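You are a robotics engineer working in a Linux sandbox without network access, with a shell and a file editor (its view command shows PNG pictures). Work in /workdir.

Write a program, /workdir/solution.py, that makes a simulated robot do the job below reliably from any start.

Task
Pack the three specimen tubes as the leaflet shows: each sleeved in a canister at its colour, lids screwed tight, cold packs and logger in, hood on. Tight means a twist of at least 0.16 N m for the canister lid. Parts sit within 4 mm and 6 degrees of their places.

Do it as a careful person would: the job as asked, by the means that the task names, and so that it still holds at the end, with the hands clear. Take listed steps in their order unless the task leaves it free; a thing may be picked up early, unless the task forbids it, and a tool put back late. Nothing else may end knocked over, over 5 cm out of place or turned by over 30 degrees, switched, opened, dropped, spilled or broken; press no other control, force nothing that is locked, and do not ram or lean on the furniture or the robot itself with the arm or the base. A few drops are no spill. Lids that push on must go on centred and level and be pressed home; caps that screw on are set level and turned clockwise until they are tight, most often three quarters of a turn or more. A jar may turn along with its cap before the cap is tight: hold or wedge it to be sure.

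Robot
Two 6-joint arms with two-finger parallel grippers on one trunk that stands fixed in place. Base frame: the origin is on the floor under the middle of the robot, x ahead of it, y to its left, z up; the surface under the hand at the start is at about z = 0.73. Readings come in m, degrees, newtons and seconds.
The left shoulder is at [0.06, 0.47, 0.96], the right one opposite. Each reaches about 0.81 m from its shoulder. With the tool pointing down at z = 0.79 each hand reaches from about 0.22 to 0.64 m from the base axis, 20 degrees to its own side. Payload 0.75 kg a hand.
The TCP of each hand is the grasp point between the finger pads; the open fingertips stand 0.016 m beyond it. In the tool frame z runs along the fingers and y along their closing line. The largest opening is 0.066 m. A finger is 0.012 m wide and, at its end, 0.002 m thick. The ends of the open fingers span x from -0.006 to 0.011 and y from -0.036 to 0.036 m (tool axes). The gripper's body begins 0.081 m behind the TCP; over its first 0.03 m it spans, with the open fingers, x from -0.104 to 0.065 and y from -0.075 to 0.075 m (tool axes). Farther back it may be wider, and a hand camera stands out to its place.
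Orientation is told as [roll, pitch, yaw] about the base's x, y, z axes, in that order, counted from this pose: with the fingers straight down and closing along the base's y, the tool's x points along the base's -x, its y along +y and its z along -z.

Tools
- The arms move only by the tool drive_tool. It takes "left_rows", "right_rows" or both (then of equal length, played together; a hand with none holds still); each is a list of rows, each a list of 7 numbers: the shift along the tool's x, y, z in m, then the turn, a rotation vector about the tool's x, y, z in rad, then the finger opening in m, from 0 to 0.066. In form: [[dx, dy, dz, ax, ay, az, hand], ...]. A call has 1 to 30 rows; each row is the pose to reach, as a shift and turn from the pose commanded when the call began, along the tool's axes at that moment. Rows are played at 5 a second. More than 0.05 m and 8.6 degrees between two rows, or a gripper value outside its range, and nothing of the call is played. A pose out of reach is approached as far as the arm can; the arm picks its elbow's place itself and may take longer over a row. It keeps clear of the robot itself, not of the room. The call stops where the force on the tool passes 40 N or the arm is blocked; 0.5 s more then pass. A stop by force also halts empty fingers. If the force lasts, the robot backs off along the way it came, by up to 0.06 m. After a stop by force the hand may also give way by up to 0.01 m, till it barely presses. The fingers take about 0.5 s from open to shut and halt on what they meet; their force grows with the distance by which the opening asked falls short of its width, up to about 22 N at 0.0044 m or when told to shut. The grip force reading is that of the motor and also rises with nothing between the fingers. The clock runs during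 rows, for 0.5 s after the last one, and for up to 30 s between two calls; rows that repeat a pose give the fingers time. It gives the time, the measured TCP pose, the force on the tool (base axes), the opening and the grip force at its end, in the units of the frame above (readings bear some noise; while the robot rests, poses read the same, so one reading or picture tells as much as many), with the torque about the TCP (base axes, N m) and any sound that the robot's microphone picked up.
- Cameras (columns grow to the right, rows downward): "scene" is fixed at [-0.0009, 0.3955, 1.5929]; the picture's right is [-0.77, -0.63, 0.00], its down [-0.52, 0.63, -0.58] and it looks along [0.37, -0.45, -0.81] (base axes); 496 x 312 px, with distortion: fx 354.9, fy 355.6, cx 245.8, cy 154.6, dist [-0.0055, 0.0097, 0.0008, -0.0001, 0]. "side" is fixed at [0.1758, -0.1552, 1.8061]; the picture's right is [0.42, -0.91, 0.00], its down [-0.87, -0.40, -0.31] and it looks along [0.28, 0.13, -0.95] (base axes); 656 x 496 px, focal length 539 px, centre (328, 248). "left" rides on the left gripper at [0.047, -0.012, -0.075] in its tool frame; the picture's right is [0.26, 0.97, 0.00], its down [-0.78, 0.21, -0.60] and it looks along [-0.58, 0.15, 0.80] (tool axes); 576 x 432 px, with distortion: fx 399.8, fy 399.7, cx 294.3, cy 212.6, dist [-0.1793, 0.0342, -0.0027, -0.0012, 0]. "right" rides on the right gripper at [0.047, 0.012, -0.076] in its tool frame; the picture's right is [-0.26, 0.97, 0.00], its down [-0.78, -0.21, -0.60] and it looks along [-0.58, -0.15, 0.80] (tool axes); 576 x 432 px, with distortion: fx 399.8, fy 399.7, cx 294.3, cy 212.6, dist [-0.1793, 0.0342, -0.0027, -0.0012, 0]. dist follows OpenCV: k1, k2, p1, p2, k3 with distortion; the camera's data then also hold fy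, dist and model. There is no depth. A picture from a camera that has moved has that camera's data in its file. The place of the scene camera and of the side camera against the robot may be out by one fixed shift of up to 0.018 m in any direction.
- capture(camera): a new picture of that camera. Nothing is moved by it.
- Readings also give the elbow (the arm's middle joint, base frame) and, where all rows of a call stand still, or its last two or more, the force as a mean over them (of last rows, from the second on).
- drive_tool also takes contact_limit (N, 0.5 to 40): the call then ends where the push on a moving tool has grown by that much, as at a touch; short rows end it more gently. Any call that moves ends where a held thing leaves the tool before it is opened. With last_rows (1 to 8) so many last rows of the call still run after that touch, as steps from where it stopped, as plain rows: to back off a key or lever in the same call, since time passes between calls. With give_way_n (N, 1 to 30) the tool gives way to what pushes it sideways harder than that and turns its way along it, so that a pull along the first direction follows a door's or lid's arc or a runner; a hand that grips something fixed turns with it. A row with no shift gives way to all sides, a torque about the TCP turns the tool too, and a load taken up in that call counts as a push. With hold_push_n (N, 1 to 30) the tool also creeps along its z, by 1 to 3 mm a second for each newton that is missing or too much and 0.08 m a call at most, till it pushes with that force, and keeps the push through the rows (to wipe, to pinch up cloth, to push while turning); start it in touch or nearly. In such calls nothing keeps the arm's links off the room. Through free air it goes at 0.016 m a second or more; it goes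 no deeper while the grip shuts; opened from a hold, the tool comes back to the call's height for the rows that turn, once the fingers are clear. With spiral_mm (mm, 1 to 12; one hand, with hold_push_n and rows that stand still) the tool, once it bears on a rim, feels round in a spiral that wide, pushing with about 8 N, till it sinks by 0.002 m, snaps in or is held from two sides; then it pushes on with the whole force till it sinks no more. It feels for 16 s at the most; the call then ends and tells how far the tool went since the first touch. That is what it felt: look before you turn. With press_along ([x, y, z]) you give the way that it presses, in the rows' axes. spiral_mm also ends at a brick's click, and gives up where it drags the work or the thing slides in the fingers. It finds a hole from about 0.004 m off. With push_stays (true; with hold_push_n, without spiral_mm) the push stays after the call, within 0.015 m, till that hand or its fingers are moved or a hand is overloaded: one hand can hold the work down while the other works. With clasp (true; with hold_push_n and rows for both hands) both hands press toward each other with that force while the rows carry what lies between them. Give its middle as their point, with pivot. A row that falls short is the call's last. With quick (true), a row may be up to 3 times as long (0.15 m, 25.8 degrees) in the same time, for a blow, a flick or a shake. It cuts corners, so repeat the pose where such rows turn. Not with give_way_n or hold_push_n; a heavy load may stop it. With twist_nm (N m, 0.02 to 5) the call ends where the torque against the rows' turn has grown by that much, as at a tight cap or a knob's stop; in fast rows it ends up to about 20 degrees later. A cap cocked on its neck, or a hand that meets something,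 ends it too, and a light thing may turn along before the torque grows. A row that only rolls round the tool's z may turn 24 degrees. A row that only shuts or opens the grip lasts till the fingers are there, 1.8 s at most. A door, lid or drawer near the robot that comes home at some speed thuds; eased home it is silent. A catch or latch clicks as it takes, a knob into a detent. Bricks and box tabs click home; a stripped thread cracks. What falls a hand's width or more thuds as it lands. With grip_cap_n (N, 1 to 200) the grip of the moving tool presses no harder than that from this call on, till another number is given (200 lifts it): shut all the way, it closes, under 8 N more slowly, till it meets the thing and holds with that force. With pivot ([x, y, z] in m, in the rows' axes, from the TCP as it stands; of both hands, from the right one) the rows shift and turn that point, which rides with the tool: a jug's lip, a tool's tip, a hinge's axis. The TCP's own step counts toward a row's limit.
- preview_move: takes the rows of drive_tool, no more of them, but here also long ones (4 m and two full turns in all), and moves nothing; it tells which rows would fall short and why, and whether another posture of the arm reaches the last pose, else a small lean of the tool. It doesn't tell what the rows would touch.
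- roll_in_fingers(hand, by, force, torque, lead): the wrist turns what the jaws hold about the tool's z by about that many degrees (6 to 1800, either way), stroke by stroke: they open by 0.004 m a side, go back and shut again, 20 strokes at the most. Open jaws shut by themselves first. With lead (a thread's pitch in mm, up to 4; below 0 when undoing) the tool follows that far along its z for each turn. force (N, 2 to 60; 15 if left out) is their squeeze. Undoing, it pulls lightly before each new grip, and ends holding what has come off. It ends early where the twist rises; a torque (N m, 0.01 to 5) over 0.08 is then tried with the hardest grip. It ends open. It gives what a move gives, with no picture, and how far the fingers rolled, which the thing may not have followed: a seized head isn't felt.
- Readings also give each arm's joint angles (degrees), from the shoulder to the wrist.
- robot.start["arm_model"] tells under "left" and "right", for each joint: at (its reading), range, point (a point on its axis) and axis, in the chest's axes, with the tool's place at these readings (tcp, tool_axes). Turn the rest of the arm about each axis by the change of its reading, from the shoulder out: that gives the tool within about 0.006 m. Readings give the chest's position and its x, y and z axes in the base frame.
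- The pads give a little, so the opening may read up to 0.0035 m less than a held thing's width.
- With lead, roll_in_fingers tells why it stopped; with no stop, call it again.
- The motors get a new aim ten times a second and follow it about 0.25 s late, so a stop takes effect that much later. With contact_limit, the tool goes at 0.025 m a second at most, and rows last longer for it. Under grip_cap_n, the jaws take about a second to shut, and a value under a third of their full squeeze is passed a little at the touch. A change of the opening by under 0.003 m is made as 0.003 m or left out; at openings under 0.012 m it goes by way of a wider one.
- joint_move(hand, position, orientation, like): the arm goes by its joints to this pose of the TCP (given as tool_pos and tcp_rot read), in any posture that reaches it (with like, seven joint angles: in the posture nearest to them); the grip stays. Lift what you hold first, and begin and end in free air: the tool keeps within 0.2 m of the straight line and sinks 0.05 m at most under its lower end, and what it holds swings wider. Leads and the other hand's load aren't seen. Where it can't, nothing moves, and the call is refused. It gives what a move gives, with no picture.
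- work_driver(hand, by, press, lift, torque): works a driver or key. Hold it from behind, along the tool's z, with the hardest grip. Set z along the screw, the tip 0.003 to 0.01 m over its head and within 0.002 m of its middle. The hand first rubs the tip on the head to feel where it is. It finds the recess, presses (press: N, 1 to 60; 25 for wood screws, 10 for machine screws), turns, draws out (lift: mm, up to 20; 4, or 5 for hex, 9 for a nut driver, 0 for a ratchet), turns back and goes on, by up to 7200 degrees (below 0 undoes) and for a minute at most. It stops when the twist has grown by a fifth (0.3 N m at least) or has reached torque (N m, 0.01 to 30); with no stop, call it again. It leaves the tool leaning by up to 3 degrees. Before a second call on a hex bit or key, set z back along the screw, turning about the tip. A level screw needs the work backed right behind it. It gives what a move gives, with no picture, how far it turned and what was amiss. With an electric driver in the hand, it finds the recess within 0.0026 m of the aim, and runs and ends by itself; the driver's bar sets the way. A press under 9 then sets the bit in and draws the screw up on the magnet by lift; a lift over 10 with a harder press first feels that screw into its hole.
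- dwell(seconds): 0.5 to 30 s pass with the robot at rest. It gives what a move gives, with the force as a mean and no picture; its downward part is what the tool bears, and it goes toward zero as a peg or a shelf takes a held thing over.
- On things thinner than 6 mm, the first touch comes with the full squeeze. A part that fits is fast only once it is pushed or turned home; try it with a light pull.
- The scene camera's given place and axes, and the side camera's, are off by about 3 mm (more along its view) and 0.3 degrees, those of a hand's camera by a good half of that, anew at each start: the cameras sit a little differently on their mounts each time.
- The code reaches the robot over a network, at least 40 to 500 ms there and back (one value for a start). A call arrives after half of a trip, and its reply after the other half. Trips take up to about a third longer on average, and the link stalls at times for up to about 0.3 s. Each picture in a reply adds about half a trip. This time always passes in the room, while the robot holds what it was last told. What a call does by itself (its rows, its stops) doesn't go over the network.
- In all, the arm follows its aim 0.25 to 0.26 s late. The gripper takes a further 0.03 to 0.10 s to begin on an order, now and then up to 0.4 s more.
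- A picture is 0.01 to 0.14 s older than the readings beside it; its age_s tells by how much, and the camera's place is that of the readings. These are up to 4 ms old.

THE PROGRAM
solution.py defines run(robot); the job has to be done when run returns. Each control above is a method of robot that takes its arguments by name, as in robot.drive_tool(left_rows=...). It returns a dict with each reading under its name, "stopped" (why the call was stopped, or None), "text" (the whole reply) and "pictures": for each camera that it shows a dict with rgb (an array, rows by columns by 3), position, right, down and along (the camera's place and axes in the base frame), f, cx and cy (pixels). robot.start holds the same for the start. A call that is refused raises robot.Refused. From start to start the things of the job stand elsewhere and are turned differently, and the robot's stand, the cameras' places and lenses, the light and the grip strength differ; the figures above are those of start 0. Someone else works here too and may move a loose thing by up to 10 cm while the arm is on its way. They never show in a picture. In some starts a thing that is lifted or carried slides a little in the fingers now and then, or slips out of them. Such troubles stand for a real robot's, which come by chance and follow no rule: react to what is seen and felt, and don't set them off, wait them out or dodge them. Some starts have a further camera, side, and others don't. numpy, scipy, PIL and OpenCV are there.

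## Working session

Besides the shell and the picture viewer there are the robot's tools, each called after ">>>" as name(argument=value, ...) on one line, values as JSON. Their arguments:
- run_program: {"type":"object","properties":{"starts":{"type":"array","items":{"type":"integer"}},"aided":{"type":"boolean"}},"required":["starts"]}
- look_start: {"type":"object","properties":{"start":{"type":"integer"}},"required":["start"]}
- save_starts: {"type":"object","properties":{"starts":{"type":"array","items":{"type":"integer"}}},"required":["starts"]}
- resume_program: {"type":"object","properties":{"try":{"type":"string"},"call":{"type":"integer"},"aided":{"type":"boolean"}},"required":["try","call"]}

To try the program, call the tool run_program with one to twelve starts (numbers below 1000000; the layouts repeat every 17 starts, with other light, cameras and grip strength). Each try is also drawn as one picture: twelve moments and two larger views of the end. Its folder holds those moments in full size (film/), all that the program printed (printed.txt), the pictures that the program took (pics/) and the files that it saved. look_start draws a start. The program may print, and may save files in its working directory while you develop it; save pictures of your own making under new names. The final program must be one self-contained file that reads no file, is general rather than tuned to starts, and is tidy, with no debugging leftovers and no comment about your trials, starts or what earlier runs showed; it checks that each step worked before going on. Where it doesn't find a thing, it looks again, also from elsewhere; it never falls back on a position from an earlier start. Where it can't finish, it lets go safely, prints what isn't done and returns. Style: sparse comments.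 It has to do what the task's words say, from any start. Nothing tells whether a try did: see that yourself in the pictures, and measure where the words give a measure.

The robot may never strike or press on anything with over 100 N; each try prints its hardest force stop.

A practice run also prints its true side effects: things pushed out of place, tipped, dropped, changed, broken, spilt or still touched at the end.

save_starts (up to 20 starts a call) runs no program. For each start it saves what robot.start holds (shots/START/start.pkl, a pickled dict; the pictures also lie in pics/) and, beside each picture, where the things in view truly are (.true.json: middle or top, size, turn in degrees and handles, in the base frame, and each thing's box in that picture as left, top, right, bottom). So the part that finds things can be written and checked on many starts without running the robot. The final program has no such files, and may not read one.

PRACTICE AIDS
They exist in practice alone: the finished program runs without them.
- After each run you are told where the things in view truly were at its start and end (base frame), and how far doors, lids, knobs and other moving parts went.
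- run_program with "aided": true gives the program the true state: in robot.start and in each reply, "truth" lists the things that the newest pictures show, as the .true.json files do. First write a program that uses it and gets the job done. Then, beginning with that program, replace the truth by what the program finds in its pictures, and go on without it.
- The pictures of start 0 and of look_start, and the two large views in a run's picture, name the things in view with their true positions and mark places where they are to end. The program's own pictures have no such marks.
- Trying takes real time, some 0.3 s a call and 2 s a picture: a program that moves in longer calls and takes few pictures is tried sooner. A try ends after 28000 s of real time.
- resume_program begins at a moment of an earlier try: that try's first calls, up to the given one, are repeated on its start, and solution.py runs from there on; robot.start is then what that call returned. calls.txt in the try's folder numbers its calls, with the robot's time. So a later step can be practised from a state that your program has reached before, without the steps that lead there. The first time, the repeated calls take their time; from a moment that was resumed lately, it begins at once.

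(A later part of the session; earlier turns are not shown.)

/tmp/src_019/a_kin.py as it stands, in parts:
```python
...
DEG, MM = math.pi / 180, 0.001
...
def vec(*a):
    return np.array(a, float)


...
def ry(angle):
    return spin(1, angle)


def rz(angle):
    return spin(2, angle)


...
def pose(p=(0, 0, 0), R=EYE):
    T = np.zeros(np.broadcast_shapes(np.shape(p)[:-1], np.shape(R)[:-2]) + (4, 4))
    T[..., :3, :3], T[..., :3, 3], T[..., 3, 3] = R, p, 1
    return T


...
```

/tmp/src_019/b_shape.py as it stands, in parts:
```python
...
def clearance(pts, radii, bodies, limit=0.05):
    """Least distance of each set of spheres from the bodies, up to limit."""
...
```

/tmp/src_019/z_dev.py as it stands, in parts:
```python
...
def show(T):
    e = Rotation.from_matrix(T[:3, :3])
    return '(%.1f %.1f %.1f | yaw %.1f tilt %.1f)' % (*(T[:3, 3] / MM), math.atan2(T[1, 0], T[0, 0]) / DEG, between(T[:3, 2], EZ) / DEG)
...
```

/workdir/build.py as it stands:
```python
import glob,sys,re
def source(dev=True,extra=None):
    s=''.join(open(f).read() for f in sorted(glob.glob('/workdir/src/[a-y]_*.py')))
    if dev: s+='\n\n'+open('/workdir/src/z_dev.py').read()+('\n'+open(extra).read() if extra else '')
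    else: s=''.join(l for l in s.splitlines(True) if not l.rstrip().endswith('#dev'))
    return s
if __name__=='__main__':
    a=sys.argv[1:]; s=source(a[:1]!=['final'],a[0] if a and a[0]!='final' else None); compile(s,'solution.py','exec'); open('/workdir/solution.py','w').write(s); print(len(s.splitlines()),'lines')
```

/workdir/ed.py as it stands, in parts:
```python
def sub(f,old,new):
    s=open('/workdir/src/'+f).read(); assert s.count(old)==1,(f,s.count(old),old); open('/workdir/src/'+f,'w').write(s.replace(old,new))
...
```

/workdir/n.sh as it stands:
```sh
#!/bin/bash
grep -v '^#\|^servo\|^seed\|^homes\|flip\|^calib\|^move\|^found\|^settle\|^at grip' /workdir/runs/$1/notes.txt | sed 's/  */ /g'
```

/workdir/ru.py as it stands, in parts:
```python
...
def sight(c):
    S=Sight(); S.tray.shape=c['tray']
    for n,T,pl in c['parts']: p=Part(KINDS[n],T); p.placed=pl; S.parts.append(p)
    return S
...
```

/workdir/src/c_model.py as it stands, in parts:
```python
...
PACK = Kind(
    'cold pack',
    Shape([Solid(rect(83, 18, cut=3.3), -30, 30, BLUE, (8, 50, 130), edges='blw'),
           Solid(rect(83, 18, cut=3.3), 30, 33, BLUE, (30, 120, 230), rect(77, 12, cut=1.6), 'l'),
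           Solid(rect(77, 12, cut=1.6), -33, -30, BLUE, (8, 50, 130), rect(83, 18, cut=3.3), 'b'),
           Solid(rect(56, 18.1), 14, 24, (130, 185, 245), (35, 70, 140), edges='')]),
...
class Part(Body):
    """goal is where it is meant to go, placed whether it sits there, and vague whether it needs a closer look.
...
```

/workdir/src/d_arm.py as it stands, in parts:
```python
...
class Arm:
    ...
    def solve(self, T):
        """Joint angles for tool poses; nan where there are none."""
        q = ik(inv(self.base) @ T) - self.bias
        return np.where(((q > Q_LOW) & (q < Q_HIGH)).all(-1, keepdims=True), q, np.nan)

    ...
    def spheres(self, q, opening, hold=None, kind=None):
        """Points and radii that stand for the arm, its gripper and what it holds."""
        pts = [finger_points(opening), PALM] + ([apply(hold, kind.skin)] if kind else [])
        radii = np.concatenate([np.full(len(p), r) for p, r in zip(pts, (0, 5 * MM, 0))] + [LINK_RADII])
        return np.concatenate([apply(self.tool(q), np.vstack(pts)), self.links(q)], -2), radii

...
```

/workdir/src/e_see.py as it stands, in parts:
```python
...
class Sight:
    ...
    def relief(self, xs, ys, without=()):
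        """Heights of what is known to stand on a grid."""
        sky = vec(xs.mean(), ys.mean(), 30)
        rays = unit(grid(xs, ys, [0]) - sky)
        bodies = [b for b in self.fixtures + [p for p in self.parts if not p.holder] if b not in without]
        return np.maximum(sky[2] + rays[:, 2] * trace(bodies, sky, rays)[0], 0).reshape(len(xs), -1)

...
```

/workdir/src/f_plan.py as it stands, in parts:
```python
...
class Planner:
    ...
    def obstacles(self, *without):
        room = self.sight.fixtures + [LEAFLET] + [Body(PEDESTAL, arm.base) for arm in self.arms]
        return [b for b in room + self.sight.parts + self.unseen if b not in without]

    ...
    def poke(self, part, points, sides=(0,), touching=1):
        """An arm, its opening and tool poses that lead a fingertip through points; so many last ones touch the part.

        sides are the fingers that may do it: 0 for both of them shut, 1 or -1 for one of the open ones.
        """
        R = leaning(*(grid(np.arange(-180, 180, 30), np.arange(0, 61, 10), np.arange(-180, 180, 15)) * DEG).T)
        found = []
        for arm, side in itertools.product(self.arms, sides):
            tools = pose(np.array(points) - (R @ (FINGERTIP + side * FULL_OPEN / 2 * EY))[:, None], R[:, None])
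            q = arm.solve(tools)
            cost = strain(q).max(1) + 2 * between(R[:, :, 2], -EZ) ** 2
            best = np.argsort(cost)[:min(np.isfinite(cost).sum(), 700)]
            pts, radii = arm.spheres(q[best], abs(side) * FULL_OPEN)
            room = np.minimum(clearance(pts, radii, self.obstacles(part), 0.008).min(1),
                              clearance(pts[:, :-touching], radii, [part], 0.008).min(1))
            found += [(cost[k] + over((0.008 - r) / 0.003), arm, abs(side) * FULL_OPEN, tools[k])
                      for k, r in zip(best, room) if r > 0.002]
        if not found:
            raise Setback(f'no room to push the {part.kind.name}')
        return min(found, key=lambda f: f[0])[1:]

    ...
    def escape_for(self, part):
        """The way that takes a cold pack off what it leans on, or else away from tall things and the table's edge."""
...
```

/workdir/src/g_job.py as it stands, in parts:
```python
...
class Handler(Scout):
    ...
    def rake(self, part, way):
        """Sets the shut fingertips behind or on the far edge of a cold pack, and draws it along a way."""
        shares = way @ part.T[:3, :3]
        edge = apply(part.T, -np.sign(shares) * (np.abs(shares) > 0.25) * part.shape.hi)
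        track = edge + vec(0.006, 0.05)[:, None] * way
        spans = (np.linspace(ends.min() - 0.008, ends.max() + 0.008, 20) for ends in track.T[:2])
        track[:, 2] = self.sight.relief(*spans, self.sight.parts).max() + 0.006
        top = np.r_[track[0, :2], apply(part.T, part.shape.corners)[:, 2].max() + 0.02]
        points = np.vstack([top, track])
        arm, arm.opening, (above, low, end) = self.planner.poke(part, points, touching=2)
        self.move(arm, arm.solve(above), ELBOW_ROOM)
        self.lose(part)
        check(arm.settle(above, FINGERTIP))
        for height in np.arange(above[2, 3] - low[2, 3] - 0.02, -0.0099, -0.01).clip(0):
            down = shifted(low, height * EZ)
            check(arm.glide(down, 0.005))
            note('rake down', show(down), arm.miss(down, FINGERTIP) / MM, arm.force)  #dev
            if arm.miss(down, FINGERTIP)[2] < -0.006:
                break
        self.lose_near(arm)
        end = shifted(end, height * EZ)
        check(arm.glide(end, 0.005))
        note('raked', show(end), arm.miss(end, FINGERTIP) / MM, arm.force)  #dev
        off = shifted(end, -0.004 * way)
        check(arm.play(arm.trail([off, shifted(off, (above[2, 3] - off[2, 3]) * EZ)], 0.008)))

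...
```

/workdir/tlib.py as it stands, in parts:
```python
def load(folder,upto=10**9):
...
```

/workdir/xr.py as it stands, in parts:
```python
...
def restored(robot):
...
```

```bash
cd /workdir; ./n.sh 020_start60 | tail -60; ls runs/020_start60/pics
```

```text
 tumbled 0.23 414 (-81.8 -265.3 54.7 | yaw 35.6 tilt 110.8) 1
 tumbled 0.39 384 (-79.5 -260.6 49.6 | yaw -90.5 tilt 49.0) -6
 tumbled 0.39 389 (-79.4 -260.5 49.5 | yaw 89.5 tilt 49.3) -6
 tumbled 0.46 383 (-79.4 -260.5 49.5 | yaw 89.4 tilt 130.8) -6
 tumbled 0.39 383 (-79.4 -260.5 49.5 | yaw 89.6 tilt 49.4) -6
 tumbled 0.39 384 (-79.5 -260.6 49.5 | yaw -90.5 tilt 49.1) -6
 tumbled 0.46 380 (-79.4 -260.5 49.4 | yaw -90.5 tilt 130.7) -6
orient cold pack (-79.4 -260.5 49.5 | yaw -90.5 tilt 130.7) [0. 0.85] [-1.5 5.35]
rummage cold pack [(np.float64(4.67), '(-80.0 -258.6 43.6 | yaw 89.9 tilt 130.2)'), (np.float64(4.62), '(-79.4 -259.4 38.2 | yaw 90.3 tilt 133.8)'), (np.float64(4.69), '(-79.8 -258.5 44.6 | yaw -163.0 tilt 73.6)'), (np.float64(4.65), '(-79.7 -258.2 40.3 | yaw 88.9 tilt 130.6)'), (np.float64(4.67), '(-79.4 -260.1 37.4 | yaw 90.0 tilt 51.5)'), (np.float64(4.56), '(-76.6 -259.1 40.2 | yaw -92.4 tilt 130.7)'), (np.float64(4.65), '(-79.8 -263.5 47.4 | yaw 21.8 tilt 107.7)'), (np.float64(4.66), '(-79.9 -259.6 41.9 | yaw 93.0 tilt 129.0)'), (np.float64(4.65), '(-79.5 -259.8 45.3 | yaw -162.9 tilt 73.3)'), (np.float64(4.59), '(-79.8 -256.7 44.9 | yaw 19.0 tilt 102.9)')]
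 tumbled 0.43 258 (-79.5 -260.8 49.1 | yaw 90.2 tilt 130.6) -6
 tumbled 0.43 261 (-79.5 -260.8 49.1 | yaw 90.2 tilt 130.6) -6
 tumbled 0.23 277 (-76.1 -262.4 61.9 | yaw -161.7 tilt 74.3) -13
 tumbled 0.43 256 (-79.5 -260.8 49.1 | yaw 90.2 tilt 130.6) -6
 tumbled 0.44 197 (-79.6 -260.8 49.0 | yaw 90.2 tilt 49.2) -6
 tumbled 0.43 258 (-79.5 -260.8 49.1 | yaw -89.8 tilt 130.7) -6
 tumbled 0.24 245 (-76.7 -265.0 63.4 | yaw 9.3 tilt 92.5) -20
 tumbled 0.43 256 (-79.5 -260.8 49.1 | yaw 90.2 tilt 130.6) -6
 tumbled 0.24 278 (-76.2 -262.1 62.7 | yaw -163.3 tilt 75.9) -14
 tumbled 0.25 172 (-73.5 -254.2 44.0 | yaw 7.4 tilt 86.3) 0
 tumbled 0.42 256 (-79.5 -260.8 49.1 | yaw 90.2 tilt 130.6) -6
 tumbled 0.43 258 (-79.5 -260.8 49.1 | yaw -89.8 tilt 130.7) -6
 tumbled 0.43 201 (-79.7 -260.8 49.0 | yaw -89.8 tilt 49.1) -6
 tumbled 0.44 199 (-79.7 -260.8 49.0 | yaw 90.2 tilt 49.1) -6
 tumbled 0.44 201 (-79.6 -260.8 49.0 | yaw -89.7 tilt 49.2) -6
 tumbled 0.43 259 (-79.5 -260.8 49.2 | yaw -89.8 tilt 130.7) -6
 reconsider [('(-79.7 -260.8 49.0 | yaw -89.7 tilt 49.0)', np.float64(0.51)), ('(-79.6 -260.8 49.0 | yaw 90.2 tilt 49.2)', np.float64(0.44))]
inspect cold pack ('(-79.7 -260.8 49.0 | yaw -89.7 tilt 49.0)', np.float64(0.51))
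orient cold pack (-79.7 -260.8 49.0 | yaw -89.7 tilt 49.0) [ 0. -3.5] [ 3. -4.5]
SETBACK no cold pack can be brought 
rummage cold pack [(np.float64(4.58), '(-77.5 -258.6 42.5 | yaw -86.8 tilt 46.4)'), (np.float64(4.61), '(-80.4 -258.8 38.5 | yaw 87.4 tilt 127.9)'), (np.float64(4.63), '(-79.4 -259.9 44.2 | yaw 14.0 tilt 99.9)'), (np.float64(4.72), '(-79.6 -263.1 45.3 | yaw 20.5 tilt 72.3)'), (np.float64(4.62), '(-79.2 -258.8 44.9 | yaw -163.9 tilt 78.1)'), (np.float64(4.56), '(-80.1 -258.5 38.4 | yaw 88.4 tilt 52.3)'), (np.float64(4.48), '(-79.0 -252.8 45.2 | yaw -164.3 tilt 76.4)'), (np.float64(4.57), '(-78.4 -258.5 45.4 | yaw -88.4 tilt 49.1)'), (np.float64(4.51), '(-77.2 -258.1 40.4 | yaw -83.5 tilt 131.0)'), (np.float64(4.64), '(-76.0 -258.9 38.3 | yaw 96.8 tilt 53.0)')]
 tumbled 0.39 261 (-79.7 -260.7 49.0 | yaw -89.9 tilt 49.2) -6
 tumbled 0.41 257 (-79.5 -260.6 49.1 | yaw 90.1 tilt 130.6) -6
 tumbled 0.26 151 (-79.7 -255.8 37.7 | yaw 12.2 tilt 86.4) 5
 tumbled 0.23 284 (-76.1 -261.9 63.3 | yaw 15.8 tilt 76.8) -15
 tumbled 0.26 220 (-75.1 -252.2 50.3 | yaw -169.6 tilt 79.3) -4
 tumbled 0.42 205 (-79.6 -260.8 49.0 | yaw 90.2 tilt 49.2) -6
 tumbled 0.26 219 (-75.1 -252.2 50.3 | yaw -169.7 tilt 79.3) -4
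 tumbled 0.4 258 (-79.7 -260.8 49.0 | yaw -89.8 tilt 49.1) -6
 tumbled 0.42 258 (-79.5 -260.7 49.2 | yaw -90.0 tilt 130.7) -6
 tumbled 0.39 261 (-79.6 -260.7 49.0 | yaw 90.1 tilt 49.2) -6
 tumbled 0.42 257 (-79.5 -260.7 49.1 | yaw 90.1 tilt 130.7) -6
 tumbled 0.42 256 (-79.5 -260.7 49.1 | yaw -89.9 tilt 130.7) -6
 tumbled 0.38 258 (-79.7 -260.7 48.9 | yaw -89.9 tilt 49.2) -6
 tumbled 0.38 258 (-79.7 -260.7 49.0 | yaw -89.8 tilt 49.3) -6
 tumbled 0.39 263 (-79.6 -260.8 49.0 | yaw 90.1 tilt 49.2) -6
 tumbled 0.41 259 (-79.5 -260.7 49.1 | yaw 90.1 tilt 130.6) -6
 reconsider [('(-79.6 -260.7 49.0 | yaw -90.0 tilt 49.1)', np.float64(0.47)), ('(-79.6 -260.8 49.0 | yaw 90.2 tilt 49.2)', np.float64(0.42))]
inspect cold pack ('(-79.6 -260.7 49.0 | yaw -90.0 tilt 49.1)', np.float64(0.47))
orient cold pack (-79.6 -260.7 49.0 | yaw -90.0 tilt 49.1) [ 0. -3.5] [ 3. -4.5]
SETBACK no room to push the cold pack 
SETBACK no room to push the cold pack 
SETBACK no room to push the cold pack 
SETBACK no room to push the cold pack 
SETBACK no room to push the cold pack 
SETBACK no room to push the cold pack 
SETBACK no room to push the cold pack 
SETBACK no room to push the cold pack 
SETBACK no room to push the cold pack 
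SETBACK no room to push the cold pack 
SETBACK no room to push the cold pack 
664_right.json
664_right.png
666_right.json
666_right.png
668_right.json
668_right.png
670_right.json
670_right.png
672_right.json
672_right.png
674_right.json
674_right.png
676_right.json
676_right.png
679_right.json
679_right.png
681_right.json
681_right.png
```

```bash
cd /workdir; python - <<'EOF'
import cv2,numpy as np
ims=[cv2.imread(f'runs/020_start60/pics/{n}_right.png') for n in (664,666,674,676)]
cv2.imwrite('o.png',np.vstack([np.hstack(ims[:2]),np.hstack(ims[2:])]))
EOF
cat src/c_model.py | head -190
```

```text
# ---------------------------------------------------------------- the bench, its parts and the gripper

MAT_TOP, RACK_FLOOR, TRAY_FLOOR, LEDGE, TRAY_TOP = 8, 12, 24, 44, 59
MAT_X, MAT_Y, MAT_BORDER = (-195, 138.6), (-426, 430), 5
TABLE_FRONT, TABLE_LEFT = -255, 500
POCKETS = [(0, 78), (0, 0), (0, -78)]
SLOTS = [(57, 63), (57, -63), (-57, 63), (-57, -63)]
LOGGER_SLOT, LABEL_X = (-57, 0), -35
TUBE_HOLES = [(105, 210), (105, 290), (105, 370)]
RACK_SLOTS = [(x, y) for x in (-153, -97) for y in (-227, -343)]
STAND = (-155, -60)
COLOURS = {'red': (240, 35, 40), 'yellow': (250, 220, 55), 'green': (22, 190, 65)}
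WHITE, SLATE, GREY = (235, 228, 222), (40, 45, 62), (130, 128, 130)


def tray_shape(labels):
    holes = []
    for lx, ly, (x, y) in ([(47.1, 47.1, p) for p in POCKETS] + [(19.5, 84.4, p) for p in SLOTS]
                           + [(17.3, 27.4, LOGGER_SLOT)]):
        holes += [Solid(rect(lx, ly, x, y), TRAY_FLOOR, TRAY_TOP - 1.99, (125, 122, 125), (35, 38, 48), edges='lb'),
                  Solid(rect(lx, ly, x, y), TRAY_TOP - 2, TRAY_TOP + 0.01, WHITE, GREY, rect(lx + 4, ly + 4, x, y), '')]
    return Shape([Solid(rect(186, 260.2), MAT_TOP, LEDGE, WHITE, (55, 65, 75), edges='lw'),
                  Solid(rect(152.2, 226.5), LEDGE - 0.1, TRAY_TOP - 2, WHITE, (60, 62, 70), edges='lb'),
                  Solid(rect(152.2, 226.5), TRAY_TOP - 2, TRAY_TOP, WHITE, GREY, rect(148.2, 222.5), '')]
                 + [Solid(rect(11.3, 33.4, LABEL_X, y), TRAY_TOP - 1, TRAY_TOP + 0.1, COLOURS[name], edges='l')
                    for name, (_, y) in zip(labels, POCKETS)], holes)


def slab(xs, ys, z0, z1, top, wall=None, edges='l'):
    return Shape([Solid(rect(np.ptp(xs), np.ptp(ys), np.mean(xs), np.mean(ys)), z0, z1, top, wall, edges=edges)])


def rack(lx, ly, x, y, top):
    return Body(Shape([Solid(rect(lx, ly, x, y), MAT_TOP, top, SLATE, (18, 20, 28))]), slop=0.8 * MM)


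MAT = Body(slab(MAT_X, MAT_Y, 0, MAT_TOP, (110, 150, 130), (110, 150, 130)), slop=2 * MM)
TABLE = Body(slab((TABLE_FRONT, 700), (-1500, TABLE_LEFT), -30, 0, (190, 182, 182)), slop=4 * MM)
RACKS = [rack(33.5, 199, 105.4, 290.5, 36.7), rack(92, 220, -125, -285.3, 22.8), rack(35.5, 47.4, *STAND, 23.2)]
PEDESTAL = Shape([Solid(rect(520, 960, -140), -360, -113, SLATE), Solid(circle(212), -114, -65, SLATE)])
LEAFLET = Body(slab((0, 40), (-300, 300), 0, 340, WHITE), pose((0.15, 0, 0), ry(22 * DEG)))


class Kind:
    """A sort of part: its shape, its turns about z that look alike, the axes that may point up and its grips."""

    def __init__(self, name, shape, turns, ups, grips, mass, stands=False):
        self.name, self.shape, self.mass, self.stands = name, shape, mass, stands
        self.detour = 2.5
        self.round = turns > 4
        self.turns = pose(R=rz(np.arange(turns) * 2 * math.pi / turns))
        self.ups, self.half = ups, shape.hi[2]
        self.grips, self.widths, self.costs = map(np.array, zip(*grips))
        fine = clearance(apply(self.grips, PALM), 0.0, [Body(shape)]) > 3 * MM
        self.grips, self.widths, self.costs = self.grips[fine], self.widths[fine], self.costs[fine]
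        rings = [(s.low, s.high) for s in shape.solids]
        self.skin = np.vstack([(a + t * (b - a))[::4 if len(a) > 16 else 1] for a, b in rings for t in (0, 0.5, 1)])
        if not self.round:
            self.skin = np.vstack([self.skin] + [box_points(s.middle - s.half, s.middle + s.half, 0.03)
                                                 for s in shape.solids[:1]])

    def height(self, T):
        """How far the origin lies above the lowest point."""
        return -(self.shape.corners @ T[2, :3]).min()


def box_points(lo, hi, step):
    pts = grid(*(np.linspace(a, b, int((b - a) / step) + 2) for a, b in zip(lo, hi)))
    return pts[(np.isclose(pts, lo) | np.isclose(pts, hi)).any(1)]


def grips(frame, width, points, leans=range(-105, 106, 7), shorts=(0, 5, 9), cost=0.0):
    """Tool poses that close along the y of frame on points (x, y, z, cost), leaning off its z."""
    return [(pose(vec(*p[:3]) * MM, frame @ ry(lean * DEG) @ DOWN) @ pose(vec(-2, 0, -4 - short) * MM),
             width * MM, cost + p[3] + 0.02 * short ** 2) for p in points for lean in leans for short in shorts]


def on_axis(*heights):
    return [(0, 0, z, cost) for z, cost in heights]


FINGER_Z = vec(16, 12, 7, 1, -6, -14, -22, -31, -40, -50, -60, -70)
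FINGER = np.vstack([np.c_[np.interp(FINGER_Z, (-60, 16), x), np.interp(FINGER_Z, (-70, 16), y), FINGER_Z]
                    for x in ((-35, -6), (-5, 2.5), (25, 11)) for y in ((0, 0), (42, 3))]) * MM
FINGERTIP = vec(2.5, 0, 16) * MM
BLOCKS = [((-38, -75, -115), (20, 75, -73)), ((-104, -22, -125), (-38, 22, -77)), ((20, -28, -105), (62, 28, -75))]
PALM = np.vstack([box_points(vec(*lo) * MM, vec(*hi) * MM, 0.024) for lo, hi in BLOCKS])
PALM = PALM[PALM[:, 2] > -0.106]


def finger_points(opening):
    half = FINGER + (0, opening / 2, 0)
    return np.vstack([half, half * (1, -1, 1)])


@functools.lru_cache(100)
def gripper_shape(opening, grow=0.0):
    """Fingers in slices, and the blocks behind them."""
    def cut(z, side):
        x = [np.interp(z, (-60, 16), ends) for ends in ((-35 - grow, -6 - grow), (25 + grow, 11 + grow))]
        y = np.interp(z, (-70, 16), (42, 3))
        return rect(x[1] - x[0], y + grow, np.mean(x), side * (opening / MM + y + grow) / 2)
    levels = (-70, 16 + grow) if grow else (-70, -50, -34, -20, -8, 4, 16)
    fingers = [Solid(cut(a, side), a, b, SLATE, high=cut(b, side))
               for a, b in zip(levels, levels[1:]) for side in (1, -1)]
    blocks = [slab((lo[0], hi[0]), (lo[1], hi[1]), lo[2], hi[2], SLATE).solids[0] for lo, hi in BLOCKS]
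    return Shape(fingers + blocks + [Solid(rect(70, 70), -230, -110, SLATE)])


IVORY, FOAM, ORANGE, BLUE = (225, 215, 200), (165, 168, 185), (250, 120, 50), (45, 140, 245)
CHARCOAL, INK, NAVY = (45, 48, 62), (12, 16, 27), (35, 85, 240)
CANISTER = Kind(
    'canister',
    Shape([Solid(rect(46, 46, cut=3.4), -33, 18.6, IVORY, (120, 125, 115)),
           Solid(circle(44), 18, 33, IVORY, (150, 150, 140), edges='lw')],
          [Solid(circle(37.1), -30, 33.1, (100, 100, 100), (55, 57, 62), edges='l')]),
    4, (EZ, EY, -EZ), grips(EYE, 46, on_axis((16, 0.3), (11, 0), (0, 0), (-12, 0.2))), 0.04, True)
SLEEVE = Kind(
    'sleeve',
    Shape([Solid(circle(35.3), -36, 38, FOAM, (65, 75, 90), edges='lw'),
           Solid(circle(32), -38, -36, FOAM, (65, 75, 90), circle(35.3), 'b')],
          [Solid(circle(18), -35, 38.1, (15, 15, 22), (15, 15, 22), edges='l')]),
    24, (EZ, EY, -EZ), grips(EYE, 35.3, on_axis((33, 0.6), (28, 0.2), (20, 0), (5, 0), (-12, 0.2))), 0.01, True)
TUBES = {name: Kind(
    name + ' tube',
    Shape([Solid(circle(16.5), -42, -13, (150, 135, 95), (115, 105, 80), edges='w'),
           Solid(circle(13), -44, -42, (150, 135, 95), (115, 105, 80), circle(16.5), 'b'),
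           Solid(circle(16.5), -13, 30, (170, 170, 175), (135, 140, 155), edges='w'),
           Solid(circle(17.1), 29, 44, colour, vec(*colour) * 0.6)]),
    24, (EZ, EY), grips(EYE, 17, on_axis((38, 0.2), (33, 0), (20, 0), (0, 0), (-20, 0.2))), 0.015)
    for name, colour in COLOURS.items()}
LID = Kind(
    'lid',
    Shape([Solid(circle(51.7), -25, 25, ORANGE, (160, 55, 15))],
          [Solid(circle(45), -25.1, 22, (110, 40, 12), (70, 22, 8), edges='b')]),
    24, (EZ, EY, -EZ), grips(EYE, 52, on_axis((17, 0.3), (10, 0), (0, 0), (-10, 0.2))), 0.03, True)
PACK = Kind(
    'cold pack',
    Shape([Solid(rect(83, 18, cut=3.3), -30, 30, BLUE, (8, 50, 130), edges='blw'),
           Solid(rect(83, 18, cut=3.3), 30, 33, BLUE, (30, 120, 230), rect(77, 12, cut=1.6), 'l'),
           Solid(rect(77, 12, cut=1.6), -33, -30, BLUE, (8, 50, 130), rect(83, 18, cut=3.3), 'b'),
           Solid(rect(56, 18.1), 14, 24, (130, 185, 245), (35, 70, 140), edges='')]),
    2, (EZ, EY, EX),
    grips(EYE, 18, [(x, 0, z, (x / 30) ** 2 + c) for x in (0, -15, 15, -28, 28) for z, c in ((24, 0.3), (16, 0))]
          + [(x, 0, 25, 3.0) for x in (-36, 36)], range(-91, 92, 7), (0, 6))
    + [grip for a in (90, -90) for grip in grips(rx(a * DEG), 66, [(0, 0, 0, 0)], (-14, -7, 0, 7, 14), (14,), -3.0)],
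    0.08)
LOGGER = Kind(
    'logger',
    Shape([Solid(rect(26, 16, cut=2), -32, 32, CHARCOAL, INK),
           Solid(rect(26, 16, cut=2), 32, 34, CHARCOAL, INK, rect(22, 12, cut=0.9), ''),
           Solid(rect(22, 12, cut=0.9), -34, -32, CHARCOAL, INK, rect(26, 16, cut=2), 'b'),
           Solid(rect(20, 0.1, 0, -8), 17, 29, (150, 175, 160), (55, 80, 85)),
           Solid(rect(7, 1, 0, -8), 6.5, 13.5, (30, 160, 70), (12, 70, 40), edges='')]),
    1, (EZ, EY, -EY, EX, -EX),
    [grip for k in range(4) for grip in grips(rz(k * 90 * DEG), 26 if k % 2 else 16,
                                              on_axis((29, 0.4), (24, 0.1), (10, 0), (-10, 0.2)))], 0.03)
HOOD = Kind(
    'hood',
    Shape([Solid(rect(259.6, 185, cut=2), -63, 37.1, (245, 240, 235), (65, 75, 85)),
           Solid(rect(79.5, 19.6, cut=2), 37, 61, NAVY, (5, 20, 110), edges='bw'),
           Solid(rect(79.5, 19.6, cut=2), 61, 63, NAVY, (25, 70, 220), rect(75.5, 15.6, cut=1), 'b')]),
    1, (EZ,),
    [grip for k in (0, 2) for grip in grips(rz(k * 90 * DEG), 20, [(x, 0, 54, (x / 10) ** 2) for x in (0, -8, 8)],
                                            range(-63, 64, 3), (0, 3))], 0.25)


HOMES = {PACK: RACK_SLOTS, LOGGER: [STAND], **{kind: TUBE_HOLES for kind in TUBES.values()}}
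ACROSS = rz(-90 * DEG)


class Part(Body):
    """goal is where it is meant to go, placed whether it sits there, and vague whether it needs a closer look.

    odds are the evidence for its pose and for those, turned about, that have the same outline.
    """

    def __init__(self, kind, T):
        super().__init__(kind.shape, T, 0.35 * MM)
        self.kind = kind
        self.holder, self.goal, self.placed = None, None, False
        self.merit, self.seen, self.vague = 0.0, 0, False
        self.odds = np.zeros({SLEEVE: 2, LID: 2, PACK: 2, LOGGER: 4}.get(kind, 0))
        if kind is PACK:
            self.odds[1] = -1.2 * T[2, 2]
```

View /workdir/o.png

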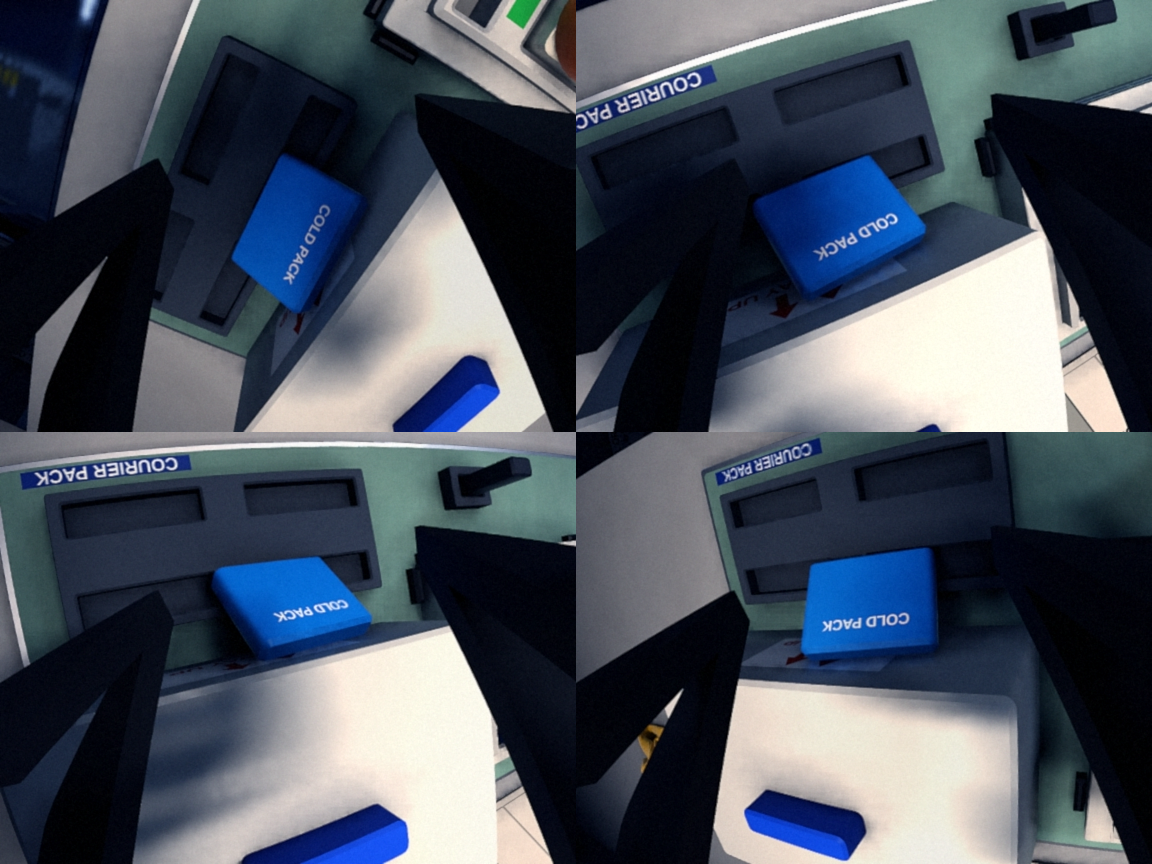

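```bash
cd /workdir; cat > /tmp/e1.py <<'EOF'
from ed import *
sub('g_job.py','''        track[:, 2] = self.sight.relief(*spans, self.sight.parts).max() + 0.006
''','''        track[:, 2] = max(self.sight.relief(*spans, self.sight.parts).max() + 0.006, edge[2] - 0.004)
''')
sub('g_job.py','''        for height in np.arange(above[2, 3] - low[2, 3] - 0.02, -0.0099, -0.01).clip(0):
''','''        for height in np.arange(max(above[2, 3] - low[2, 3] - 0.02, 0), -0.0099, -0.01).clip(0):
''')
sub('f_plan.py','''            best = np.argsort(cost)[:min(np.isfinite(cost).sum(), 700)]
''','''            best = np.argsort(cost)[:min(np.isfinite(cost).sum(), 700 if len(sides) > 1 else 1500)]
''')
sub('f_plan.py','''                      for k, r in zip(best, room) if r > 0.002]
''','''                      for k, r in zip(best, room) if r > 0.002 - min(self.slack, 0.004)]
''')
EOF
PYTHONPATH=. python /tmp/e1.py
cat > /tmp/t1.py <<'EOF'
import sys,types,numpy as np,pickle,time
sys.path.insert(0,'/workdir')
import build
M=types.ModuleType('M'); sys.modules['M']=M; exec(build.source(True,'xr.py'),M.__dict__)
from M import *
class R:
    start=pickle.load(open('runs/020_start60/log.pkl','rb'))[0]
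    Refused=Exception
p=restored(R())
p.missing=[]
T=pose(vec(-79.6,-260.7,49.0)*MM, ry(49.1*DEG)@rz(-90*DEG)); part=Part(PACK,T); p.sight.parts.append(part); print(show(T))
p.planner.slack=0.003
old=p.planner.poke
def poke(*a,**k):
    t=time.time(); r=old(*a,**k); print(a[1]/MM,[show(x) for x in r[2]],r[2][0][:3,:3].round(2),time.time()-t)
    print('room',clearance(*r[0].spheres(r[0].solve(r[2]),0),p.planner.obstacles(part),0.02)/MM)
    raise SystemExit
p.planner.poke=poke
p.rake(part,p.planner.escape_for(part))
EOF
OMP_NUM_THREADS=1 python /tmp/t1.py
```

```text
(-79.6 -260.7 49.0 | yaw -90.0 tilt 49.1)
[[ -54.73 -260.7    95.44]
 [ -54.73 -260.7    59.77]
 [ -98.73 -260.7    59.77]] ['(-67.0 -258.2 105.7 | yaw -90.0 tilt 130.0)', '(-67.0 -258.2 70.1 | yaw -90.0 tilt 130.0)', '(-111.0 -258.2 70.1 | yaw -90.0 tilt 130.0)'] [[-0.   -0.64  0.77]
 [-1.    0.    0.  ]
 [-0.   -0.77 -0.64]] 1.9585132598876953
room [ 0.32  0.46 20.  ]
```

```bash
cd /workdir; python build.py xr.py
```

```text
2857 lines
```

>>> resume_program(try="019_start60", call=603, aided=true)

```text
start 60: the program ran to its end; ended at 2406 s after 214 calls; force stops 2, the hardest at 43 N; side effects: none; picture: runs/021_start60/film.png
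truly, at the start (base frame, m): square canister middle [0.471, 0.305, 0.771], turned 24.0 degrees; absorbent sleeve middle [0.553, 0.311, 0.776], turned -36.0 degrees; red capped specimen tube middle [0.61, 0.22, 0.786], turned -90.0 degrees; square canister middle [0.455, 0.22, 0.771], turned -90.0 degrees; absorbent sleeve middle [0.522, 0.212, 0.776], turned -146.0 degrees; yellow capped specimen tube middle [0.61, 0.14, 0.786], turned -90.0 degrees; square canister middle [0.46, 0.11, 0.771], turned -32.0 degrees; absorbent sleeve middle [0.553, 0.109, 0.776], turned -38.0 degrees; green capped specimen tube middle [0.61, 0.3, 0.786], turned -90.0 degrees; slim cold pack middle [0.264, -0.432, 0.739], turned 76.0 degrees; slim cold pack middle [0.352, -0.297, 0.775], turned -90.0 degrees; slim cold pack middle [0.408, -0.413, 0.775], turned -90.0 degrees; slim cold pack middle [0.408, -0.297, 0.775], turned -90.0 degrees; temperature logger middle [0.35, -0.13, 0.776], turned -90.0 degrees; shipper hood middle [0.545, -0.365, 0.801], turned -90.0 degrees; canister lid middle [0.349, 0.327, 0.763], turned -141.0 degrees
truly, at the end (base frame, m): square canister middle [0.505, 0.009, 0.787], turned -90.0 degrees; square canister middle [0.505, -0.069, 0.787], turned 91.0 degrees; square canister middle [0.504, -0.147, 0.787], turned -91.0 degrees; slim cold pack middle [0.561, -0.007, 0.787], turned -90.0 degrees; slim cold pack middle [0.562, -0.132, 0.787], turned 90.0 degrees; slim cold pack middle [0.447, -0.006, 0.787], turned -90.0 degrees; slim cold pack middle [0.391, -0.33, 0.763], turned -91.0 degrees; temperature logger middle [0.35, -0.13, 0.776], turned -90.0 degrees; shipper hood middle [0.554, -0.365, 0.801], turned -91.0 degrees; canister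 lid middle [0.505, 0.009, 0.832], turned 144.0 degrees; canister lid middle [0.505, -0.069, 0.832], turned -133.0 degrees; canister lid middle [0.504, -0.147, 0.832], turned -179.0 degrees
Stopped no cold pack can be brought
cpu 297 setbacks 12
```

```bash
cd /workdir; ./n.sh 021_start60 | grep -v "tumbled\|rummage\|^state\|orient" | cut -c1-200 | tail -90
```

```text
 reconsider [('(-75.9 -263.5 32.8 | yaw -91.4 tilt 108.8)', np.float64(0.56))]
inspect cold pack ('(-75.9 -263.5 32.8 | yaw -91.4 tilt 108.8)', np.float64(0.56))
lose cold pack (-75.9 -263.5 32.8 | yaw -91.4 tilt 108.8)
rake down (-58.1 -261.7 63.7 | yaw -90.0 tilt 140.0) [1.43 1.58 2.08] [-0.4 -0.3 -0.5]
rake down (-58.1 -261.7 53.7 | yaw -90.0 tilt 140.0) [ 0.19 -0.99 0.2 ] [ 0.1 0.4 -0.1]
rake down (-58.1 -261.7 43.7 | yaw -90.0 tilt 140.0) [-0.08 -0.08 -0.6 ] [ 1.1 -0.2 -0.4]
rake down (-58.1 -261.7 39.0 | yaw -90.0 tilt 140.0) [-2.8 -0.58 -3.49] [2.7 0.1 2.1]
lose hood (48.8 -295.0 72.5 | yaw 88.7 tilt 1.0)
raked (-102.0 -260.5 39.0 | yaw -90.0 tilt 140.0) [-14.23 0.71 -16.96] [ 1.9 -3.5 18.6]
SETBACK no cold pack can be brought 
below hood [np.float64(0.71)]
below cold pack [np.float64(0.54), np.float64(0.54)]
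lose cold pack (-81.4 -263.6 34.2 | yaw -92.4 tilt 100.9)
rake down (-60.5 -262.3 64.2 | yaw -90.0 tilt 160.0) [ 0.03 0.61 -0.64] [ 1.3 0.7 -0.9]
rake down (-60.5 -262.3 54.2 | yaw -90.0 tilt 160.0) [1.44 0.6 0.03] [-1.3 0.3 0.4]
rake down (-60.5 -262.3 44.2 | yaw -90.0 tilt 160.0) [-2.06 -1.03 -1.48] [ 0.7 0. -0.5]
rake down (-60.5 -262.3 39.0 | yaw -90.0 tilt 160.0) [-3.64 -0.51 -4.85] [ 0.9 -1.2 3.5]
lose hood (49.0 -295.0 72.5 | yaw 88.6 tilt 1.1)
raked (-104.5 -260.3 39.0 | yaw -90.0 tilt 160.0) [-19.59 -0.78 -19.82] [ 5.8 -0.7 15.4]
SETBACK no cold pack can be brought 
below hood [np.float64(0.7)]
below cold pack [np.float64(0.55), np.float64(0.55), np.float64(0.55)]
lose cold pack (-84.7 -263.6 33.5 | yaw -91.6 tilt 101.4)
rake down (-63.8 -261.9 63.9 | yaw -90.0 tilt 160.0) [ 0.46 0.19 -0.9 ] [1.4 1.5 0. ]
rake down (-63.8 -261.9 53.9 | yaw -90.0 tilt 160.0) [-1.32 -0.22 -1.59] [1.9 1. 0. ]
rake down (-63.8 -261.9 43.9 | yaw -90.0 tilt 160.0) [-1.98 -0.09 -2.86] [-0.5 -0.8 1.9]
rake down (-63.8 -261.9 38.0 | yaw -90.0 tilt 160.0) [-5.72 -0.83 -5.29] [ 3.8 -0.5 2. ]
lose hood (49.0 -295.1 72.3 | yaw 88.6 tilt 1.0)
raked (-107.8 -260.5 38.0 | yaw -90.0 tilt 160.0) [-21.65 -0.51 -20.63] [ 9. -1. 15.3]
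SETBACK no cold pack can be brought 
below hood [np.float64(0.72)]
below cold pack [np.float64(0.56), np.float64(0.55), np.float64(0.55)]
lose cold pack (-87.5 -263.8 33.0 | yaw -90.0 tilt 101.1)
rake down (-66.8 -257.7 61.8 | yaw -120.0 tilt 150.0) [ 1.05 -0.36 0.11] [-0.3 0.2 -0.4]
rake down (-66.8 -257.7 51.8 | yaw -120.0 tilt 150.0) [-2.96 -0.46 -2.77] [1. 0.4 1.1]
rake down (-66.8 -257.7 41.8 | yaw -120.0 tilt 150.0) [-4.39 -0.5 -7.27] [ 0. -1.2 6.6]
lose hood (49.0 -295.0 72.3 | yaw 88.6 tilt 1.0)
raked (-110.8 -257.6 41.8 | yaw -120.0 tilt 150.0) [-16.17 -2.21 -16.14] [ 6.6 -1.1 14.2]
SETBACK no cold pack can be brought 
below hood [np.float64(0.71)]
below cold pack [np.float64(0.56), np.float64(0.56), np.float64(0.55)]
lose cold pack (-93.3 -264.0 33.2 | yaw -90.1 tilt 101.5)
rake down (-69.7 -261.7 64.5 | yaw -90.0 tilt 170.0) [-0.68 0.34 -0.27] [-1.4 -0.5 -1.3]
rake down (-69.7 -261.7 54.5 | yaw -90.0 tilt 170.0) [-2.76 0.05 -3.13] [0.6 0.4 1.9]
rake down (-69.7 -261.7 44.5 | yaw -90.0 tilt 170.0) [-6.01 0.25 -5.07] [ 3.7 -0.4 1.6]
rake down (-69.7 -261.7 38.4 | yaw -90.0 tilt 170.0) [-8.05 -0.32 -8.14] [ 2.7 -1.6 4.5]
lose hood (49.0 -295.1 72.3 | yaw 88.6 tilt 1.0)
raked (-113.7 -261.4 38.4 | yaw -90.0 tilt 170.0) [-25.84 -1.12 -20.96] [10.6 -0.7 18.2]
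SETBACK no cold pack can be brought 
below hood [np.float64(0.7)]
below cold pack [np.float64(0.57), np.float64(0.57)]
lose cold pack (-99.1 -263.5 33.8 | yaw -90.4 tilt 101.7)
rake down (-75.6 -261.2 65.0 | yaw -90.0 tilt 170.0) [0.59 0.84 0.75] [ 0.2 0.7 -0.5]
rake down (-75.6 -261.2 55.0 | yaw -90.0 tilt 170.0) [-3.09 1.34 -3.39] [ 0.4 -0.9 3.8]
rake down (-75.6 -261.2 45.0 | yaw -90.0 tilt 170.0) [-9.62 1.14 -7.48] [ 4.2 -1.1 5.1]
lose hood (49.1 -295.1 72.2 | yaw 88.6 tilt 1.0)
raked (-119.6 -260.8 45.0 | yaw -90.0 tilt 170.0) [-18.33 -1.02 -14.46] [ 7. -0.4 13.5]
SETBACK no cold pack can be brought 
below hood [np.float64(0.71)]
below cold pack [np.float64(0.56), np.float64(0.55), np.float64(0.56)]
lose cold pack (-108.5 -262.4 33.4 | yaw -90.5 tilt 102.2)
rake down (-83.4 -259.1 64.5 | yaw -120.0 tilt 170.0) [-0.24 -0.53 -0.28] [ 1.6 -0.2 -0.5]
rake down (-83.4 -259.1 54.5 | yaw -120.0 tilt 170.0) [-0.64 -1.08 -4.66] [-4.9 -1.6 9.6]
SETBACK stopped in row 7 (right hand): the force on the tool passed its limit at 43 N (the readings are from after the stop); the commanded pose is now the measured one 
lose hood (49.0 -295.2 72.4 | yaw 88.6 tilt 1.0)
below hood [np.float64(0.71)]
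below cold pack [np.float64(0.56), np.float64(0.56), np.float64(0.56)]
lose cold pack (-107.0 -261.8 34.0 | yaw -90.9 tilt 101.1)
rake down (-83.4 -259.8 65.0 | yaw -90.0 tilt 170.0) [-0.6 0.2 -0.64] [ 0.5 0.4 -0.4]
rake down (-83.4 -259.8 55.0 | yaw -90.0 tilt 170.0) [-1.89 0.17 -4.61] [-3. -0.7 7.9]
rake down (-83.4 -259.8 45.0 | yaw -90.0 tilt 170.0) [-11.14 0.16 -12.27] [ 1.8 -2. 10.9]
lose hood (49.0 -295.1 72.2 | yaw 88.6 tilt 1.0)
raked (-127.4 -259.0 45.0 | yaw -90.0 tilt 170.0) [-17.86 -0.5 -14.25] [ 6.7 -1.5 16.7]
SETBACK no cold pack can be brought 
below hood [np.float64(0.71)]
below cold pack [np.float64(0.56), np.float64(0.55), np.float64(0.56)]
lose cold pack (-111.3 -261.6 34.8 | yaw -90.4 tilt 102.2)
rake down (-86.2 -258.3 66.1 | yaw -120.0 tilt 170.0) [1.34 0.38 0.14] [-0.2 0.4 -1.3]
rake down (-86.2 -258.3 56.1 | yaw -120.0 tilt 170.0) [ 0.37 -0.14 -3.25] [-2.9 -0.1 5.8]
SETBACK stopped in row 7 (right hand): the force on the tool passed its limit at 41 N (the readings are from after the stop); the commanded pose is now the measured one 
lose hood (49.0 -295.1 72.2 | yaw 88.6 tilt 1.0)
below hood [np.float64(0.7)]
below cold pack [np.float64(0.56), np.float64(0.56), np.float64(0.56)]
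lose cold pack (-110.3 -260.9 34.3 | yaw -90.7 tilt 101.8)
rake down (-85.1 -257.7 65.4 | yaw -120.0 tilt 170.0) [ 0.31 0.02 -1.59] [-1.9 -0.9 0.1]
rake down (-85.1 -257.7 55.4 | yaw -120.0 tilt 170.0) [-0.73 -1.22 -3.86] [-3. -0.8 5.1]
rake down (-85.1 -257.7 45.4 | yaw -120.0 tilt 170.0) [ -2.85 -1.2 -13.77] [-10.9 -3.8 29.7]
lose hood (48.9 -295.2 72.2 | yaw 88.6 tilt 1.0)
raked (-129.1 -257.1 45.4 | yaw -120.0 tilt 170.0) [-16.23 -1.11 -14.01] [ 7.4 0.7 13.2]
SETBACK no cold pack can be brought 
```

```bash
cd /workdir; ./n.sh 021_start60 | grep -v "tumbled\|rummage\|^state\|orient" | cut -c1-200 | head -30; ls runs/021_start60/pics | grep png | tr '\n' ' '; cat pv.py
```

```text
bench (0.0 0.0 0.0 | yaw 0.0 tilt 0.0) 0.0
STEP pack
below cold pack [np.float64(0.11), np.float64(0.14)]
 reconsider [('(-79.6 -260.7 49.0 | yaw 90.2 tilt 49.2)', np.float64(0.53)), ('(-79.6 -260.7 49.0 | yaw 90.2 tilt 49.2)', np.float64(0.44))]
inspect cold pack ('(-79.6 -260.7 49.0 | yaw 90.2 tilt 49.2)', np.float64(0.53))
SETBACK no cold pack can be brought 
 reconsider [('(-79.7 -260.8 49.0 | yaw 90.2 tilt 49.0)', np.float64(0.52))]
inspect cold pack ('(-79.7 -260.8 49.0 | yaw 90.2 tilt 49.0)', np.float64(0.52))
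lose cold pack (-79.7 -260.8 49.0 | yaw 90.2 tilt 49.0)
rake down (-65.4 -253.2 96.2 | yaw -90.0 tilt 140.0) [2.11 0.66 1.56] [-0.6 1.2 -0.5]
rake down (-65.4 -253.2 86.2 | yaw -90.0 tilt 140.0) [-1.03 0.07 -1.1 ] [2.2 0.4 0.2]
rake down (-65.4 -253.2 76.2 | yaw -90.0 tilt 140.0) [-3.28 2.66 -3.93] [ 3.5 -1.6 2.7]
rake down (-65.4 -253.2 72.4 | yaw -90.0 tilt 140.0) [-3.98 3.13 -4.53] [ 1.4 -0.1 1.1]
lose hood (40.1 -294.5 70.8 | yaw 89.9 tilt 0.2)
raked (-108.1 -242.6 72.4 | yaw -90.0 tilt 140.0) [-24.19 12.82 -23.08] [10.3 -6.3 18. ]
SETBACK no cold pack can be brought 
below hood [np.float64(0.71)]
below cold pack [np.float64(0.34), np.float64(0.34)]
 reconsider [('(-75.9 -263.5 32.8 | yaw -91.4 tilt 108.8)', np.float64(0.56))]
inspect cold pack ('(-75.9 -263.5 32.8 | yaw -91.4 tilt 108.8)', np.float64(0.56))
lose cold pack (-75.9 -263.5 32.8 | yaw -91.4 tilt 108.8)
rake down (-58.1 -261.7 63.7 | yaw -90.0 tilt 140.0) [1.43 1.58 2.08] [-0.4 -0.3 -0.5]
rake down (-58.1 -261.7 53.7 | yaw -90.0 tilt 140.0) [ 0.19 -0.99 0.2 ] [ 0.1 0.4 -0.1]
rake down (-58.1 -261.7 43.7 | yaw -90.0 tilt 140.0) [-0.08 -0.08 -0.6 ] [ 1.1 -0.2 -0.4]
rake down (-58.1 -261.7 39.0 | yaw -90.0 tilt 140.0) [-2.8 -0.58 -3.49] [2.7 0.1 2.1]
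lose hood (48.8 -295.0 72.5 | yaw 88.7 tilt 1.0)
raked (-102.0 -260.5 39.0 | yaw -90.0 tilt 140.0) [-14.23 0.71 -16.96] [ 1.9 -3.5 18.6]
SETBACK no cold pack can be brought 
below hood [np.float64(0.71)]
below cold pack [np.float64(0.54), np.float64(0.54)]
665_right.png 667_right.png 669_right.png 671_right.png 673_right.png 675_right.png 677_right.png 679_right.png 681_right.png 694_right.png 696_right.png 698_right.png 700_right.png 702_right.png 704_right.png 706_right.png 708_right.png 710_right.png 723_right.png 725_right.png 727_right.png 729_right.png 743_right.png 745_right.png 747_right.png 749_right.png 762_right.png 764_right.png 766_right.png 768_right.png 779_right.png 781_right.png 783_right.png 785_right.png 799_right.png 801_right.png 803_right.png 806_right.png 817_right.png 819_right.png 821_right.png 823_right.png 834_right.png 836_right.png 838_right.png 840_right.png 853_right.png 855_right.png 857_right.png 859_right.png 870_right.png 872_right.png 874_right.png 876_right.png # pv.py folder call...: pictures of capture calls, tiled
import sys,glob,pickle,cv2,numpy as np
f='runs/'+sys.argv[1]; st,log=pickle.load(open(f+'/log.pkl','rb'))
files=sorted(glob.glob(f+'/pics/*.png'),key=lambda x:int(x.split('/')[-1].split('_')[0])); files=[x for x in files if not x.split('/')[-1].startswith('000_')]
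F=dict(zip([i+1 for i,l in enumerate(log) if l[0]=='capture'],files)); ims=[]
for k in map(int,sys.argv[2:]):
    im=cv2.imread(F[k]); im=(255*(im/255.)**.7).astype(np.uint8); cv2.putText(im,str(k),(5,25),0,.8,(0,255,255),2); ims.append(im)
c=2 if len(ims) in(2,4) else 3 if len(ims)>1 else 1
while len(ims)%c: ims.append(0*ims[0])
im=np.vstack([np.hstack(ims[i:i+c]) for i in range(0,len(ims),c)])
if c==3: im=cv2.resize(im,None,fx=.8,fy=.8,interpolation=cv2.INTER_AREA)
cv2.imwrite('o.png',im)
```

```bash
cd /workdir; python - <<'EOF'
import cv2,numpy as np
ims=[(255*(cv2.imread(f'runs/021_start60/pics/{n}_right.png')/255.)**.6).astype(np.uint8) for n in (698,700,747,749,874,876)]
cv2.imwrite('o.png',cv2.resize(np.vstack([np.hstack(ims[:3]),np.hstack(ims[3:])]),None,fx=.85,fy=.85,interpolation=cv2.INTER_AREA))
EOF
```

```text
(no output)
```

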